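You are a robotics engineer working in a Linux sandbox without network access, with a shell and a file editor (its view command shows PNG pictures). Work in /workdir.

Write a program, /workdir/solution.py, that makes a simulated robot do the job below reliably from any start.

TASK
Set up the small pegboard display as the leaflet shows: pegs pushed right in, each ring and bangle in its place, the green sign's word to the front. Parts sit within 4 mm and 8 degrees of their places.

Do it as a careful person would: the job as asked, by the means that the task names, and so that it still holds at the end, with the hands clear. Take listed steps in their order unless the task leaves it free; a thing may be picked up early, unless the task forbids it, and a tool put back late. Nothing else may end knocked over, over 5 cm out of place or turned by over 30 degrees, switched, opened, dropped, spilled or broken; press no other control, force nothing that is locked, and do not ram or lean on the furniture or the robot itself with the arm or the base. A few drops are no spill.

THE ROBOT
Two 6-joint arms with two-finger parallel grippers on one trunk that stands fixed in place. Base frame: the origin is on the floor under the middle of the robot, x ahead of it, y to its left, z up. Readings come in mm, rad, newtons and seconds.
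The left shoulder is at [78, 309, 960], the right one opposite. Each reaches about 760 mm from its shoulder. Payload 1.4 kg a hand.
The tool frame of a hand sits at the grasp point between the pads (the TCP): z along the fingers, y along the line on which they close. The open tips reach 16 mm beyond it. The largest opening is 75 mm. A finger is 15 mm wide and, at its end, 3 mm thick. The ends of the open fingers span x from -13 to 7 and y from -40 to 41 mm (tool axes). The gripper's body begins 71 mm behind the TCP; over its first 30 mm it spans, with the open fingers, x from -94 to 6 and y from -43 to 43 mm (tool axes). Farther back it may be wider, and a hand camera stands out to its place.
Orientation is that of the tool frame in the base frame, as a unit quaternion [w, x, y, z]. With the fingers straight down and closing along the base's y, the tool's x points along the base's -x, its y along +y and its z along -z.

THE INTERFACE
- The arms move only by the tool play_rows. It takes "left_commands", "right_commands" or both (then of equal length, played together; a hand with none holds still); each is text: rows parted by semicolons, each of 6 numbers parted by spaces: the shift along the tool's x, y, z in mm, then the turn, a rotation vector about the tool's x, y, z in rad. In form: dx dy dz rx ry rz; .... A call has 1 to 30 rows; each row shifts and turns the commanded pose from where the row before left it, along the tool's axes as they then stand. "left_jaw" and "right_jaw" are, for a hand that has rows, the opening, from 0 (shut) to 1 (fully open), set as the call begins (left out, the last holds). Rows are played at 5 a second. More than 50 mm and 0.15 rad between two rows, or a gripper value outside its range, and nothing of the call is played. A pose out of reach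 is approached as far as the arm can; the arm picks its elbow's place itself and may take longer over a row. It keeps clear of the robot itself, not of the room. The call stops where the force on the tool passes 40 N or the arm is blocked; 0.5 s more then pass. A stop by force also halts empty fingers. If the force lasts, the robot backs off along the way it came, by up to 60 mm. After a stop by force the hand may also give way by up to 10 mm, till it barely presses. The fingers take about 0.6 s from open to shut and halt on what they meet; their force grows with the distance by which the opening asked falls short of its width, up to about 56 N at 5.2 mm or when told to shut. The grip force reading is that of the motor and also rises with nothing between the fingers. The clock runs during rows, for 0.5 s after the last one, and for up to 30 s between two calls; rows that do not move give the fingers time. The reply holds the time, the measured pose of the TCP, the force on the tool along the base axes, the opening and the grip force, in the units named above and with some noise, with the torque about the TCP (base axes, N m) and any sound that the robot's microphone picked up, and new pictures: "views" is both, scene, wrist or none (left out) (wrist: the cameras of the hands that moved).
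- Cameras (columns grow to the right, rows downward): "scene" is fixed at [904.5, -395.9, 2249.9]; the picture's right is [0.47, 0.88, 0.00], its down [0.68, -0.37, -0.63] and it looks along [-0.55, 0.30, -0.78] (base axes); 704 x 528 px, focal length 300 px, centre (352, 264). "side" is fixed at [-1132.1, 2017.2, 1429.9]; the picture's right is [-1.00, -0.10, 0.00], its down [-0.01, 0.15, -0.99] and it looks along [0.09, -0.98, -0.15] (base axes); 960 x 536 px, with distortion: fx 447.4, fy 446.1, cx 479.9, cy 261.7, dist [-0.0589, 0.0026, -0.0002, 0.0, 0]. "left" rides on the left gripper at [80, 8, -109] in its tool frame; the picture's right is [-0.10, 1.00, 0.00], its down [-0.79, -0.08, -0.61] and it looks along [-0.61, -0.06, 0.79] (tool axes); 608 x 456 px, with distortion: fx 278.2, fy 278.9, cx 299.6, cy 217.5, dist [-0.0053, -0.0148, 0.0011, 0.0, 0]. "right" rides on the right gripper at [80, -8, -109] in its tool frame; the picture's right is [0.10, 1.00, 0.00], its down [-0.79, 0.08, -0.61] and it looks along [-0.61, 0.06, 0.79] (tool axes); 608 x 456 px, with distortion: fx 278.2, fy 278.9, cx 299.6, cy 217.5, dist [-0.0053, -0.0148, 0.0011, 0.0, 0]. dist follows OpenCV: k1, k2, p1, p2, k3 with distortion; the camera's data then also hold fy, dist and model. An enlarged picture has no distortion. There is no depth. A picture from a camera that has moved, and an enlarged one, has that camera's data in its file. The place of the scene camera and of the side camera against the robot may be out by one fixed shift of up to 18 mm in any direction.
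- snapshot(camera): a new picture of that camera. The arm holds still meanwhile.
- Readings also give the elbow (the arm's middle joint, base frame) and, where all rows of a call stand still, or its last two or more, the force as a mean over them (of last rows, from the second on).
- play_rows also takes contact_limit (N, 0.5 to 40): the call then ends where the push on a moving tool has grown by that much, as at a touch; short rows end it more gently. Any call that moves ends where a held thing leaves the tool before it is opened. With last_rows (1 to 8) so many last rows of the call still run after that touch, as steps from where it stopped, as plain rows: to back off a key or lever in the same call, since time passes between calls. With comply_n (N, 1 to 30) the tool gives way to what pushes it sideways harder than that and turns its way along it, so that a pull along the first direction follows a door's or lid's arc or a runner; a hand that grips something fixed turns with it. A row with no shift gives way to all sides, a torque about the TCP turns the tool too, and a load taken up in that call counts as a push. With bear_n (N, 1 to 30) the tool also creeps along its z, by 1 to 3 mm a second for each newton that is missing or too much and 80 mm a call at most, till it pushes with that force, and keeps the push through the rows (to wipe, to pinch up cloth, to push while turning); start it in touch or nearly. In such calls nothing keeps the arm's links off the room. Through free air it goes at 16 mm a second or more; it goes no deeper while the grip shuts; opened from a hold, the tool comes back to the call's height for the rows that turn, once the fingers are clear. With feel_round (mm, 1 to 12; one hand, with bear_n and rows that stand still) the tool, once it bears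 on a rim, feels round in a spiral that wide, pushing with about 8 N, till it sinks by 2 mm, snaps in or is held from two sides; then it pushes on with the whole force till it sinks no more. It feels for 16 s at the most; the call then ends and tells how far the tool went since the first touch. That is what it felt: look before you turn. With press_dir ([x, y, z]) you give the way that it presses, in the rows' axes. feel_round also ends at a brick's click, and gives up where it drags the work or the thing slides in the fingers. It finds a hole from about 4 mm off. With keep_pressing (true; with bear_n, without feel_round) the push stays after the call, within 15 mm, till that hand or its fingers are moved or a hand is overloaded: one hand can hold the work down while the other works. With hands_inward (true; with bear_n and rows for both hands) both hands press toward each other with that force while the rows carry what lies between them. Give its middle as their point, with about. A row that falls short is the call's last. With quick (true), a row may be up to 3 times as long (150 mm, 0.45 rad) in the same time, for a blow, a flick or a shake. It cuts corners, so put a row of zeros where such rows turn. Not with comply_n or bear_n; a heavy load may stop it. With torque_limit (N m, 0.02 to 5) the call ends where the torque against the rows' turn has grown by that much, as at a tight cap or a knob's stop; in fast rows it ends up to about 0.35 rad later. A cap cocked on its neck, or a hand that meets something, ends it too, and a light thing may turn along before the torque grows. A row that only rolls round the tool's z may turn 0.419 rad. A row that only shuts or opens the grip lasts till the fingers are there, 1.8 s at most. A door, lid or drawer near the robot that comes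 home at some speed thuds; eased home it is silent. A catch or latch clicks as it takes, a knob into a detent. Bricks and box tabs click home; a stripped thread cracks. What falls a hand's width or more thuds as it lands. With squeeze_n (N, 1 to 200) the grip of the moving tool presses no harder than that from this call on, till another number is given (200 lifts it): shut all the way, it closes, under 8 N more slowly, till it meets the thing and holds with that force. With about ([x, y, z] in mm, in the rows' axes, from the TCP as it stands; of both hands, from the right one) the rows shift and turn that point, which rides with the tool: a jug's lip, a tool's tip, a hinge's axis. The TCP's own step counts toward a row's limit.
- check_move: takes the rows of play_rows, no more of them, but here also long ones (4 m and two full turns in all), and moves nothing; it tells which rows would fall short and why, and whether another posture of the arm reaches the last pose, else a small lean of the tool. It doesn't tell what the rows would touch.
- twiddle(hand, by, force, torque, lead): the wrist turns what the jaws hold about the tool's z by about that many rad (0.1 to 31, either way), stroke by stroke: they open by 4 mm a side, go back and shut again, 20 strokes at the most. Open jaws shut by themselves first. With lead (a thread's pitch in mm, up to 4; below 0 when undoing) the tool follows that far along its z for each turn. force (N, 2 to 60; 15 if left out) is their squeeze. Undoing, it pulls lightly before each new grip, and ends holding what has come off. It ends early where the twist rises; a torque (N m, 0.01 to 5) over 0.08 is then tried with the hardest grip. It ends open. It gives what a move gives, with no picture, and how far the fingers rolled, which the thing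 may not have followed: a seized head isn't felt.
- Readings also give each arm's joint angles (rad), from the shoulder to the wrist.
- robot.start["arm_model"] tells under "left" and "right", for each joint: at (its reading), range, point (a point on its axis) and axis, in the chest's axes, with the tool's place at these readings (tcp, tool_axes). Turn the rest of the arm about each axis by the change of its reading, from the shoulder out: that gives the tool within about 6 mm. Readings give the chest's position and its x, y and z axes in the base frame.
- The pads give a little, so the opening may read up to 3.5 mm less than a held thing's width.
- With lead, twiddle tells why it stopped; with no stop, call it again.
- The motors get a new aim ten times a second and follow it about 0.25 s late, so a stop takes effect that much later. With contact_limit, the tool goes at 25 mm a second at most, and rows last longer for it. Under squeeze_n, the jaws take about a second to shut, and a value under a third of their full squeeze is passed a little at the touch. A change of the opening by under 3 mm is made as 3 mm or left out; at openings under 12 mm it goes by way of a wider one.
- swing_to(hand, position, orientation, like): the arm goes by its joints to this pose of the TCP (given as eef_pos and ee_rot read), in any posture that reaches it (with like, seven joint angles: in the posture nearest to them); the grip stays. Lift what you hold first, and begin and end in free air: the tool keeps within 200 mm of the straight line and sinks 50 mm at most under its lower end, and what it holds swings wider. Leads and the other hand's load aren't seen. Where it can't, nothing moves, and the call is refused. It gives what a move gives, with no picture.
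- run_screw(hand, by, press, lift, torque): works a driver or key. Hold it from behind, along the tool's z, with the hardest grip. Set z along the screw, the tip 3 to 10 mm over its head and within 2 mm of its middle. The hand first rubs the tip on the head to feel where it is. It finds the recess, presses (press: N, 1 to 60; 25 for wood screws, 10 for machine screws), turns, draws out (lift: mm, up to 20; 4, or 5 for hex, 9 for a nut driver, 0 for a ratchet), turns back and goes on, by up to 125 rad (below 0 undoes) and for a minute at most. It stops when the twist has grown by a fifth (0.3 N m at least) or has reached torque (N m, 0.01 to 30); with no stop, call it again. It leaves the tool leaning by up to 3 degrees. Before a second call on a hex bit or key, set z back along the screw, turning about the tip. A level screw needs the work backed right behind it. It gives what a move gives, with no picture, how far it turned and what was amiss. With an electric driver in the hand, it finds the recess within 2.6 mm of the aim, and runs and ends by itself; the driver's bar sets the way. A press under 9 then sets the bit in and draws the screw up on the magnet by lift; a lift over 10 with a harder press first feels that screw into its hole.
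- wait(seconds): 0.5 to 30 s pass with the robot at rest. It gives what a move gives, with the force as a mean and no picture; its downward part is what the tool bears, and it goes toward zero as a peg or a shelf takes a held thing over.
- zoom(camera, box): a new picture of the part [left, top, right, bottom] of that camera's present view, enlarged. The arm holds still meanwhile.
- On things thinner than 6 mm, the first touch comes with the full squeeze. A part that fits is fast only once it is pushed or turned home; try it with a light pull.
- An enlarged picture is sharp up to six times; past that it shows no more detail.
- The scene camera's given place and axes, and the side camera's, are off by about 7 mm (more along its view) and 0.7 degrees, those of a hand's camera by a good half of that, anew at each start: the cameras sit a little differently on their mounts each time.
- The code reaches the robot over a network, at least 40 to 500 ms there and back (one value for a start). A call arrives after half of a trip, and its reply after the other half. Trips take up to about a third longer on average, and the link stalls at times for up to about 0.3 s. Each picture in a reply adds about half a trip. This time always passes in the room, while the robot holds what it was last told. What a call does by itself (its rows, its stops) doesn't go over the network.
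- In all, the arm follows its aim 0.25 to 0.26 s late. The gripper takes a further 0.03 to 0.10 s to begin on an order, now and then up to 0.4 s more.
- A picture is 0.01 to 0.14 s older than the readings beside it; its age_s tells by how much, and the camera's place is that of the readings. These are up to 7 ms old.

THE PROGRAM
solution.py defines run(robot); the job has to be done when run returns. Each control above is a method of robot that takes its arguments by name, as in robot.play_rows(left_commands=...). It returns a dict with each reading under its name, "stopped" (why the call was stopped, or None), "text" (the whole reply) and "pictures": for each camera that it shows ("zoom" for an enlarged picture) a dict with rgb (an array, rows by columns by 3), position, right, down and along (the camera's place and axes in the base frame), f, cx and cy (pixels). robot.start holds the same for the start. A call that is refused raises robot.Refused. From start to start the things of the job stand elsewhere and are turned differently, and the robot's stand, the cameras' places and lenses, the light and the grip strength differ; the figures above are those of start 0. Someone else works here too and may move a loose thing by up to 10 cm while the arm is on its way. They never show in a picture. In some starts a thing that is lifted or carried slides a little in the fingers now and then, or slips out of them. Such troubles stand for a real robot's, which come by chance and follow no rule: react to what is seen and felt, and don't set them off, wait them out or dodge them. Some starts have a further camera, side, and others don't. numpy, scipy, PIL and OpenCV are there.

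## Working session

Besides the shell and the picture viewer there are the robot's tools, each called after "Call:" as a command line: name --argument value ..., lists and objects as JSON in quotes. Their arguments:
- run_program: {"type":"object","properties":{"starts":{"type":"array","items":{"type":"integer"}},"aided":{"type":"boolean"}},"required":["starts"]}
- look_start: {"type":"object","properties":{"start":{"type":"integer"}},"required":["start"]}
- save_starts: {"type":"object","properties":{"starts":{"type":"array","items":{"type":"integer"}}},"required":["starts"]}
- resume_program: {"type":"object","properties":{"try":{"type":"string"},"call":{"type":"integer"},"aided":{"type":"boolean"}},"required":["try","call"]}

Start 0 reads:
clock: 0.0
left_eef_pos: [279.1, 432.9, 964.7]
left_ee_rot: [-0.009, -0.002, 1.0, 0.007]
left_force: [0.4, -0.3, 0.7]
left_wrist_torque: [0.03, 0.01, -0.01]
left_finger_gap: 74.9
left_gripper_force: 0.1
left_joint angles: [-0.457, 0.098, 0.0, 1.787, 1.267, 1.592, -0.452]
left_elbow: [100.9, 319.8, 1222.8]
right_eef_pos: [239.3, -487.9, 965.9]
right_ee_rot: [-0.001, 0.0, 1.0, -0.004]
right_force: [-0.6, 0.4, 0.9]
right_wrist_torque: [-0.02, 0.0, 0.0]
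right_finger_gap: 74.9
right_gripper_force: 0.1
right_joint angles: [-0.698, 0.073, 0.0, 1.806, 1.26, 1.576, -0.698]
right_elbow: [90.0, -325.2, 1223.0]
chest position: [-0.1, 0.0, 960.1]
chest axes: [[1.0, 0.0004, 0.0], [-0.0004, 1.0, 0.0], [0.0, 0.0, 1.0]]
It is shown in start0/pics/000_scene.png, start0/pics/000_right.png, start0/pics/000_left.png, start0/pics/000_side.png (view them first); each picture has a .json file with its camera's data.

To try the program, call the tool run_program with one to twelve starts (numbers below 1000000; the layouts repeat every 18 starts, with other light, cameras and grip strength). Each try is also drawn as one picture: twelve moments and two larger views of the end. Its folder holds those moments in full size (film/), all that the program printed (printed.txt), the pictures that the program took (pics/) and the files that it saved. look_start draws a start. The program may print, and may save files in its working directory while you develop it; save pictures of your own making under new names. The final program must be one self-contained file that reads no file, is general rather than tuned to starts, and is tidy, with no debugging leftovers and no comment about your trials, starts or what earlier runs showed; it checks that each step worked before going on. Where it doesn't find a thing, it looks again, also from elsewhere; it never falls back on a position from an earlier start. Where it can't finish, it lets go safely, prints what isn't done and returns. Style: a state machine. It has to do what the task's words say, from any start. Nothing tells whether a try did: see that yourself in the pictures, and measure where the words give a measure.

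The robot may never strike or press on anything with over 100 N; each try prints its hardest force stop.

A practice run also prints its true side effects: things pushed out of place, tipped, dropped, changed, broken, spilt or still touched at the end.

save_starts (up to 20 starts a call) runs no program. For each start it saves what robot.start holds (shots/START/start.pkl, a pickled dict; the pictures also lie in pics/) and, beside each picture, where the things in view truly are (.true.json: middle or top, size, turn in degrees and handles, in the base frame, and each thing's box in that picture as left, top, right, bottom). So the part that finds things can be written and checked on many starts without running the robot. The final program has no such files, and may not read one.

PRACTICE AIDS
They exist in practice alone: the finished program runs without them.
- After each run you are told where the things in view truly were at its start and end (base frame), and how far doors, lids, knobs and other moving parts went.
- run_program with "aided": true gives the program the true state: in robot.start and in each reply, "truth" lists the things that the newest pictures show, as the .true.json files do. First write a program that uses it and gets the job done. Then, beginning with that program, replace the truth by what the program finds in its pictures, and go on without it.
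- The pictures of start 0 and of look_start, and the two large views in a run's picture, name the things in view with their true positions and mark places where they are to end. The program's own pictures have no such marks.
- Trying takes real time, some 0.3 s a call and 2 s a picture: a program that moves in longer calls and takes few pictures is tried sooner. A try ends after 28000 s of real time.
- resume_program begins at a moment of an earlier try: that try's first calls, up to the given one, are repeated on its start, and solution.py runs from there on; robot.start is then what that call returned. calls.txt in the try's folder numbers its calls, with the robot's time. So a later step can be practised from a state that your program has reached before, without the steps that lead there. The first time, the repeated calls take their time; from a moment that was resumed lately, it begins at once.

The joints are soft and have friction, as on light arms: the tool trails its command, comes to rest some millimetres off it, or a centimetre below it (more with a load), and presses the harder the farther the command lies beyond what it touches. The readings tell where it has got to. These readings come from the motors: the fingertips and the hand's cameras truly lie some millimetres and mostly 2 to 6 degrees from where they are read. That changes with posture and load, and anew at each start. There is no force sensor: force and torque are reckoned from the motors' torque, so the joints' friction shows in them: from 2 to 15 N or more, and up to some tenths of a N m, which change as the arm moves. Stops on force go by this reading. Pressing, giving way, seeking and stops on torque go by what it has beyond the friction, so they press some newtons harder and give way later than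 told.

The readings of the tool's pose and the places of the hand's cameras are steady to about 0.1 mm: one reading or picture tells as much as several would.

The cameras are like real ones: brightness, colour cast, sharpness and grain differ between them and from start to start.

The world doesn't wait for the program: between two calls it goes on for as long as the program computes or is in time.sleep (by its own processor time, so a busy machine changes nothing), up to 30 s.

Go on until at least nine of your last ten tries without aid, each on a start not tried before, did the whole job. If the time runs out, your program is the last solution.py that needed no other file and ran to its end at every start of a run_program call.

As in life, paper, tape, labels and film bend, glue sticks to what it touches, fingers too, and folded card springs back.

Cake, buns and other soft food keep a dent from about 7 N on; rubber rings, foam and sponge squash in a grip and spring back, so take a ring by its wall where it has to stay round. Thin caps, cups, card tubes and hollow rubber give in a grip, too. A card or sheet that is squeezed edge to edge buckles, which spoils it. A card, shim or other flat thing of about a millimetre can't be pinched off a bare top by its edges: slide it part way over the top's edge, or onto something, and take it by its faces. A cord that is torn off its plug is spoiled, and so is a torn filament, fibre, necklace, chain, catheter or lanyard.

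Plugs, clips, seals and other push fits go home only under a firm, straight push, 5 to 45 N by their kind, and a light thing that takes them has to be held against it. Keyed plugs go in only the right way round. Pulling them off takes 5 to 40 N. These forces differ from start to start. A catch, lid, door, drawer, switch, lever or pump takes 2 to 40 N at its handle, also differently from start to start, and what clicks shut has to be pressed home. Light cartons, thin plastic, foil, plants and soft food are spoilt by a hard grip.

```bash
cd /workdir; ls -laR . | head -50; cat start0/pics/*.json | head -150; nproc; free -g; python3 -c "import cv2, scipy, numpy; print(cv2.__version__, scipy.__version__, numpy.__version__)"; python3 --version; pip list 2>/dev/null
```

```text
.:
total 16
drwxr-xr-x  4 agent agent 4096 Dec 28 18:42 .
drwxr-xr-x 22 root  root  4096 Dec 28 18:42 ..
drwxr-xr-x  2 agent agent 4096 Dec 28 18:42 pics
drwxr-xr-x  3 agent agent 4096 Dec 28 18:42 start0

./pics:
total 8
drwxr-xr-x 2 agent agent 4096 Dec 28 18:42 .
drwxr-xr-x 4 agent agent 4096 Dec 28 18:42 ..

./start0:
total 12
drwxr-xr-x 3 agent agent 4096 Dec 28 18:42 .
drwxr-xr-x 4 agent agent 4096 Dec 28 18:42 ..
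drwxr-xr-x 2 agent agent 4096 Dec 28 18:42 pics

./start0/pics:
total 1940
drwxr-xr-x 2 agent agent   4096 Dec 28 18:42 .
drwxr-xr-x 3 agent agent   4096 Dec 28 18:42 ..
-rw-r--r-- 1 agent agent    272 Jan  1  1970 000_left.json
-rw-r--r-- 1 agent agent 389484 Jan  1  1970 000_left.png
-rw-r--r-- 1 agent agent    274 Jan  1  1970 000_right.json
-rw-r--r-- 1 agent agent 379737 Jan  1  1970 000_right.png
-rw-r--r-- 1 agent agent    192 Jan  1  1970 000_scene.json
-rw-r--r-- 1 agent agent 594227 Jan  1  1970 000_scene.png
-rw-r--r-- 1 agent agent    275 Jan  1  1970 000_side.json
-rw-r--r-- 1 agent agent 586770 Jan  1  1970 000_side.png
{"position": [201.0, 439.5, 1075.6], "right": [0.0921, 0.9957, 0.0115], "down": [0.798, -0.0807, 0.5973], "along": [0.5956, -0.0458, -0.8019], "f": 278.2, "cx": 299.6, "cy": 217.5, "fy": 278.9, "dist": [-0.0053, -0.0148, 0.0011, 0.0, 0], "model": "radial", "age_s": 0.097}{"position": [159.5, -495.6, 1076.9], "right": [-0.0989, 0.9951, -0.0074], "down": [0.7878, 0.0828, 0.6103], "along": [0.6079, 0.0545, -0.7921], "f": 278.2, "cx": 299.6, "cy": 217.5, "fy": 278.9, "dist": [-0.0053, -0.0148, 0.0011, 0.0, 0], "model": "radial", "age_s": 0.077}{"position": [904.5, -395.9, 2249.9], "right": [0.475, 0.88, 0.0], "down": [0.6835, -0.369, -0.6298], "along": [-0.5542, 0.2992, -0.7768], "f": 299.8, "cx": 352.0, "cy": 264.0, "age_s": 0.106}{"position": [-1132.1, 2017.2, 1429.9], "right": [-0.9954, -0.0954, 0.0], "down": [-0.0141, 0.1471, -0.989], "along": [0.0944, -0.9845, -0.1478], "f": 447.4, "cx": 479.9, "cy": 261.7, "fy": 446.1, "dist": [-0.0589, 0.0026, -0.0002, 0.0, 0], "model": "radial", "age_s": 0.103}2
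               total        used        free      shared  buff/cache   available
Mem:               3           0           3           0           0           3
Swap:              0           0           0
4.12.0 1.16.1 2.3.5
Python 3.13.15
```

View /workdir/start0/pics/000_scene.png

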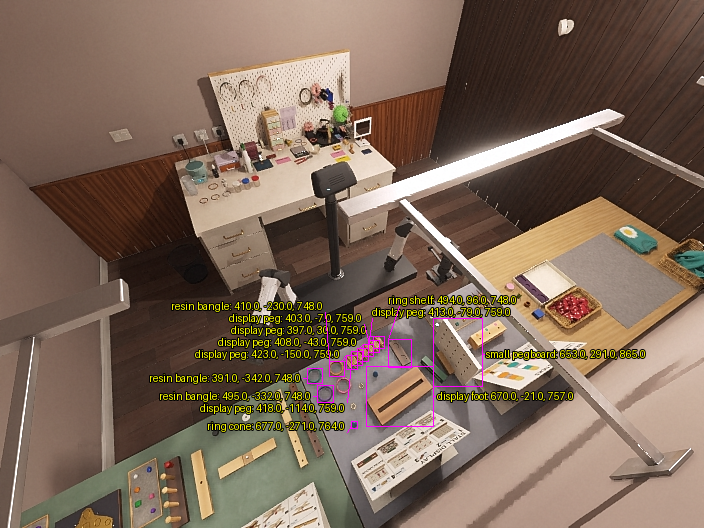

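View /workdir/start0/pics/000_right.png

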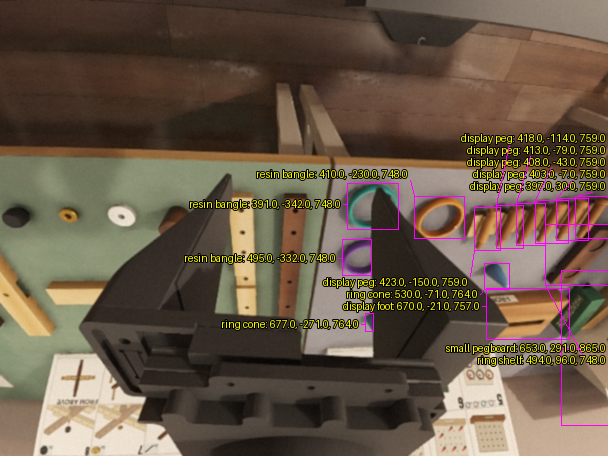

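View /workdir/start0/pics/000_left.png

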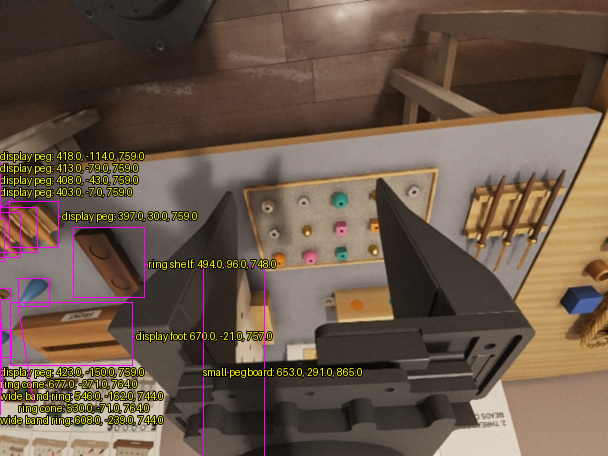

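View /workdir/start0/pics/000_side.png

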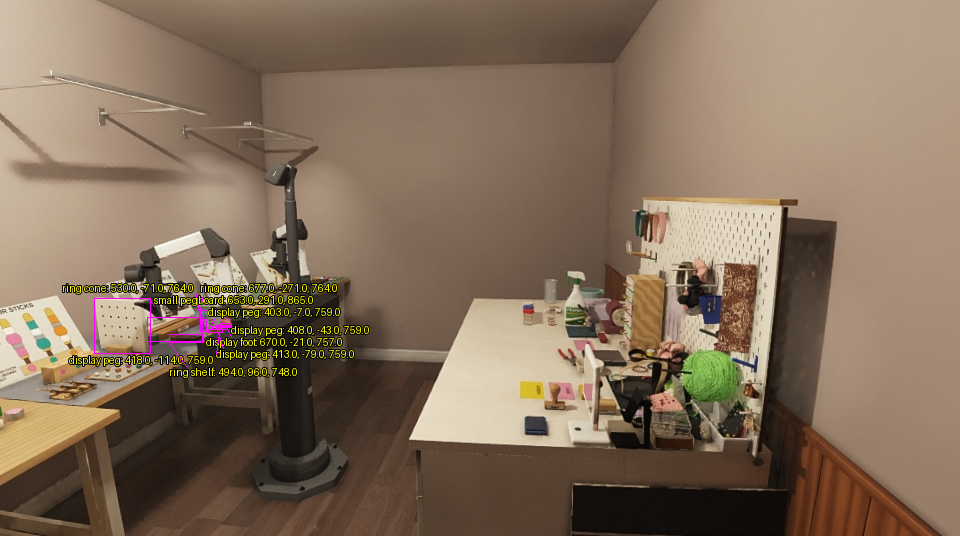

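Call:
save_starts --starts '[0,1,2,3,4,5,6,7,8,9,10,11,12,13,14,15,16,17]'

```text
shots/0: start.pkl, pics/000_scene.true.json, pics/000_right.true.json, pics/000_left.true.json, pics/000_side.true.json
shots/1: start.pkl, pics/000_scene.true.json, pics/000_right.true.json, pics/000_left.true.json, pics/000_side.true.json
shots/2: start.pkl, pics/000_scene.true.json, pics/000_right.true.json, pics/000_left.true.json, pics/000_side.true.json
shots/3: start.pkl, pics/000_scene.true.json, pics/000_right.true.json, pics/000_left.true.json, pics/000_side.true.json
shots/4: start.pkl, pics/000_scene.true.json, pics/000_right.true.json, pics/000_left.true.json, pics/000_side.true.json
shots/5: start.pkl, pics/000_scene.true.json, pics/000_right.true.json, pics/000_left.true.json, pics/000_side.true.json
shots/6: start.pkl, pics/000_scene.true.json, pics/000_right.true.json, pics/000_left.true.json, pics/000_side.true.json
shots/7: start.pkl, pics/000_scene.true.json, pics/000_right.true.json, pics/000_left.true.json, pics/000_side.true.json
shots/8: start.pkl, pics/000_scene.true.json, pics/000_right.true.json, pics/000_left.true.json, pics/000_side.true.json
shots/9: start.pkl, pics/000_scene.true.json, pics/000_right.true.json, pics/000_left.true.json, pics/000_side.true.json
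shots/10: start.pkl, pics/000_scene.true.json, pics/000_right.true.json, pics/000_left.true.json, pics/000_side.true.json
shots/11: start.pkl, pics/000_scene.true.json, pics/000_right.true.json, pics/000_left.true.json, pics/000_side.true.json
shots/12: start.pkl, pics/000_scene.true.json, pics/000_right.true.json, pics/000_left.true.json, pics/000_side.true.json
shots/13: start.pkl, pics/000_scene.true.json, pics/000_right.true.json, pics/000_left.true.json, pics/000_side.true.json
shots/14: start.pkl, pics/000_scene.true.json, pics/000_right.true.json, pics/000_left.true.json, pics/000_side.true.json
shots/15: start.pkl, pics/000_scene.true.json, pics/000_right.true.json, pics/000_left.true.json, pics/000_side.true.json
shots/16: start.pkl, pics/000_scene.true.json, pics/000_right.true.json, pics/000_left.true.json, pics/000_side.true.json
shots/17: start.pkl, pics/000_scene.true.json, pics/000_right.true.json, pics/000_left.true.json, pics/000_side.true.json
```

```bash
cd /workdir; ls shots/0 shots/0/pics; cat shots/0/pics/000_scene.true.json; python3 -c "
import pickle
d=pickle.load(open('shots/0/start.pkl','rb'))
for k,v in d.items():
    if k=='pictures':
        for c,p in v.items(): print(c,{a:(b if a!='rgb' else b.shape) for a,b in p.items()})
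    else: print(k,repr(v))
"
```

```text
shots/0:
pics
start.pkl

shots/0/pics:
000_left.json
000_left.png
000_left.true.json
000_right.json
000_right.png
000_right.true.json
000_scene.json
000_scene.png
000_scene.true.json
000_side.json
000_side.png
000_side.true.json
{"time_s": 0.0, "things": [{"name": "display foot", "centre": [670.0, -21.0, 757.0], "size": [300.0, 125.0, 34.0], "yaw": -86.0, "tilt": 0, "foot_top_z": [740.0, 774.0], "box": [366, 366, 433, 426]}, {"name": "small pegboard", "centre": [653.0, 291.0, 865.0], "size": [260.0, 18.0, 235.0], "yaw": -4.0, "tilt": 0, "foot_top_z": [748.0, 983.0], "box": [433, 318, 482, 386]}, {"name": "display peg", "centre": [397.0, 30.0, 759.0], "size": [18.0, 18.0, 78.0], "yaw": -82.0, "tilt": 90, "foot_top_z": [748.0, 769.0], "box": [373, 336, 384, 348]}, {"name": "display peg", "centre": [403.0, -7.0, 759.0], "size": [18.0, 18.0, 78.0], "yaw": -82.0, "tilt": 90, "foot_top_z": [748.0, 769.0], "box": [368, 340, 379, 352]}, {"name": "display peg", "centre": [408.0, -43.0, 759.0], "size": [18.0, 18.0, 78.0], "yaw": -82.0, "tilt": 90, "foot_top_z": [748.0, 769.0], "box": [363, 344, 373, 356]}, {"name": "display peg", "centre": [413.0, -79.0, 759.0], "size": [18.0, 18.0, 78.0], "yaw": -82.0, "tilt": 90, "foot_top_z": [748.0, 769.0], "box": [357, 348, 368, 361]}, {"name": "display peg", "centre": [418.0, -114.0, 759.0], "size": [18.0, 18.0, 78.0], "yaw": -82.0, "tilt": 90, "foot_top_z": [748.0, 769.0], "box": [351, 351, 362, 365]}, {"name": "display peg", "centre": [423.0, -150.0, 759.0], "size": [18.0, 18.0, 78.0], "yaw": -82.0, "tilt": 90, "foot_top_z": [748.0, 769.0], "box": [346, 355, 357, 369]}, {"name": "ring shelf", "centre": [494.0, 96.0, 748.0], "size": [140.0, 50.0, 17.0], "yaw": -1.0, "tilt": 0, "foot_top_z": [740.0,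 757.0], "box": [388, 339, 411, 367]}, {"name": "ring cone", "centre": [677.0, -271.0, 764.0], "size": [28.0, 28.0, 48.0], "yaw": 8.0, "tilt": 0, "foot_top_z": [740.0, 788.0], "box": [351, 421, 357, 428]}, {"name": "wide band ring", "centre": [546.0, -162.0, 744.0], "size": [23.0, 23.0, 9.0], "yaw": -110.0, "tilt": 0, "foot_top_z": [740.0, 749.0]}, {"name": "ring cone", "centre": [530.0, -71.0, 764.0], "size": [28.0, 28.0, 48.0], "yaw": 106.0, "tilt": 0, "foot_top_z": [740.0, 788.0]}, {"name": "wide band ring", "centre": [608.0, -239.0, 744.0], "size": [23.0, 23.0, 9.0], "yaw": -110.0, "tilt": 0, "foot_top_z": [740.0, 749.0]}, {"name": "resin bangle", "centre": [495.0, -332.0, 748.0], "size": [74.0, 74.0, 16.0], "yaw": -93.0, "tilt": 0, "foot_top_z": [740.0, 756.0], "box": [317, 385, 333, 402]}, {"name": "resin bangle", "centre": [410.0, -230.0, 748.0], "size": [74.0, 74.0, 16.0], "yaw": -90.0, "tilt": 0, "foot_top_z": [740.0, 756.0], "box": [329, 361, 344, 376]}, {"name": "resin bangle", "centre": [391.0, -342.0, 748.0], "size": [74.0, 74.0, 16.0], "yaw": -113.0, "tilt": 0, "foot_top_z": [740.0, 756.0], "box": [307, 368, 322, 383]}]}stopped None
text 'clock: 0.0\nleft_eef_pos: [279.1, 432.9, 964.7]\nleft_ee_rot: [-0.009, -0.002, 1.0, 0.007]\nleft_force: [0.4, -0.3, 0.7]\nleft_wrist_torque: [0.03, 0.01, -0.01]\nleft_finger_gap: 74.9\nleft_gripper_force: 0.1\nleft_joint angles: [-0.457, 0.098, 0.0, 1.787, 1.267, 1.592, -0.452]\nleft_elbow: [100.9, 319.8, 1222.8]\nright_eef_pos: [239.3, -487.9, 965.9]\nright_ee_rot: [-0.001, 0.0, 1.0, -0.004]\nright_force: [-0.6, 0.4, 0.9]\nright_wrist_torque: [-0.02, 0.0, 0.0]\nright_finger_gap: 74.9\nright_gripper_force: 0.1\nright_joint angles: [-0.698, 0.073, 0.0, 1.806, 1.26, 1.576, -0.698]\nright_elbow: [90.0, -325.2, 1223.0]\nchest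 position: [-0.1, 0.0, 960.1]\nchest axes: [[1.0, 0.0004, 0.0], [-0.0004, 1.0, 0.0], [0.0, 0.0, 1.0]]'
clock 0.0
left_eef_pos [279.1, 432.9, 964.7]
left_ee_rot [-0.009, -0.002, 1.0, 0.007]
left_force [0.4, -0.3, 0.7]
left_wrist_torque [0.03, 0.01, -0.01]
left_finger_gap 74.9
left_gripper_force 0.1
left_joint angles [-0.457, 0.098, 0.0, 1.787, 1.267, 1.592, -0.452]
left_elbow [100.9, 319.8, 1222.8]
right_eef_pos [239.3, -487.9, 965.9]
right_ee_rot [-0.001, 0.0, 1.0, -0.004]
right_force [-0.6, 0.4, 0.9]
right_wrist_torque [-0.02, 0.0, 0.0]
right_finger_gap 74.9
right_gripper_force 0.1
right_joint angles [-0.698, 0.073, 0.0, 1.806, 1.26, 1.576, -0.698]
right_elbow [90.0, -325.2, 1223.0]
chest position [-0.1, 0.0, 960.1]
chest axes [[1.0, 0.0004, 0.0], [-0.0004, 1.0, 0.0], [0.0, 0.0, 1.0]]
scene {'position': array([ 904.5, -395.9, 2249.9]), 'right': array([0.475, 0.88 , 0.   ]), 'down': array([ 0.6835, -0.369 , -0.6298]), 'along': array([-0.5542,  0.2992, -0.7768]), 'f': 299.8, 'cx': 352.0, 'cy': 264.0, 'age_s': 0.106, 'rgb': (528, 704, 3)}
right {'position': array([ 159.5, -495.6, 1076.9]), 'right': array([-0.0989,  0.9951, -0.0074]), 'down': array([0.7878, 0.0828, 0.6103]), 'along': array([ 0.6079,  0.0545, -0.7921]), 'f': 278.2, 'cx': 299.6, 'cy': 217.5, 'fy': 278.9, 'dist': array([-0.0053, -0.0148,  0.0011,  0.    ,  0.    ]), 'model': 'radial', 'age_s': 0.077, 'rgb': (456, 608, 3)}
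left {'position': array([ 201. ,  439.5, 1075.6]), 'right': array([0.0921, 0.9957, 0.0115]), 'down': array([ 0.798 , -0.0807,  0.5973]), 'along': array([ 0.5956, -0.0458, -0.8019]), 'f': 278.2, 'cx': 299.6, 'cy': 217.5, 'fy': 278.9, 'dist': array([-0.0053, -0.0148,  0.0011,  0.    ,  0.    ]), 'model': 'radial', 'age_s': 0.097, 'rgb': (456, 608, 3)}
side {'position': array([-1132.1,  2017.2,  1429.9]), 'right': array([-0.9954, -0.0954,  0.    ]), 'down': array([-0.0141,  0.1471, -0.989 ]), 'along': array([ 0.0944, -0.9845, -0.1478]), 'f': 447.4, 'cx': 479.9, 'cy': 261.7, 'fy': 446.1, 'dist': array([-0.0589,  0.0026, -0.0002,  0.    ,  0.    ]), 'model': 'radial', 'age_s': 0.103, 'rgb': (536, 960, 3)}
arm_model {'left': {'at': [-0.45658, 0.09774, 0.0, 1.78704, 1.26641, 1.59157, -0.45187], 'range': [[-2.58309, 3.01942], [-1.53589, 2.05949], [0.0, 0.0], [0.03491, 3.05433], [-1.53589, 1.53589], [0.03491, 3.10669], [-2.05949, 2.05949]], 'point': [[60.0, 300.0, -40.9], [78.0, 308.8, 0.0], [78.0, 308.8, 0.0], [101.1, 320.2, 262.7], [326.9, 431.0, 244.1], [361.7, 448.2, 169.8], [325.6, 431.3, 134.9]], 'axis': [[0.0, 0.0, -1.0], [-0.4408, 0.8976, 0.0], [0.0, 0.0, 0.0], [-0.4408, 0.8976, 0.0], [-0.4408, 0.8976, 0.0], [0.8975, 0.4408, -0.0096], [0.0178, -0.0144, 0.9997]], 'slides': [False, False, False, False, False, False, False], 'tcp': [279.3, 432.9, 4.7], 'tool_axes': [[-0.9998, -0.0047, 0.0177], [-0.0044, 0.9999, 0.0145], [-0.0178, 0.0144, -0.9997]]}, 'right': {'at': [-0.69778, 0.074, 0.0, 1.80572, 1.25943, 1.57673, -0.69796], 'range': [[-2.58309, 3.01942], [-1.53589, 2.05949], [0.0, 0.0], [0.03491, 3.05433], [-1.53589, 1.53589], [0.03491, 3.10669], [-2.05949, 2.05949]], 'point': [[60.0, -300.0, -40.9], [75.3, -312.8, 0.0], [75.3, -312.8, 0.0], [90.3, -325.4, 263.3], [283.1, -487.1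, 246.0], [313.5, -512.6, 172.1], [283.2, -487.4, 136.7]], 'axis': [[0.0, 0.0, 1.0], [0.6425, 0.7663, 0.0], [0.0, 0.0, 0.0], [0.6425, 0.7663, 0.0], [0.6425, 0.7663, 0.0], [-0.7663, 0.6425, -0.0026], [-0.0018, -0.0061, -1.0]], 'slides': [False, False, False, False, False, False, False], 'tcp': [239.0, -488.2, 5.7], 'tool_axes': [[-1.0, -0.0002, 0.0018], [-0.0003, 1.0, -0.0061], [-0.0018, -0.0061, -1.0]]}}
```

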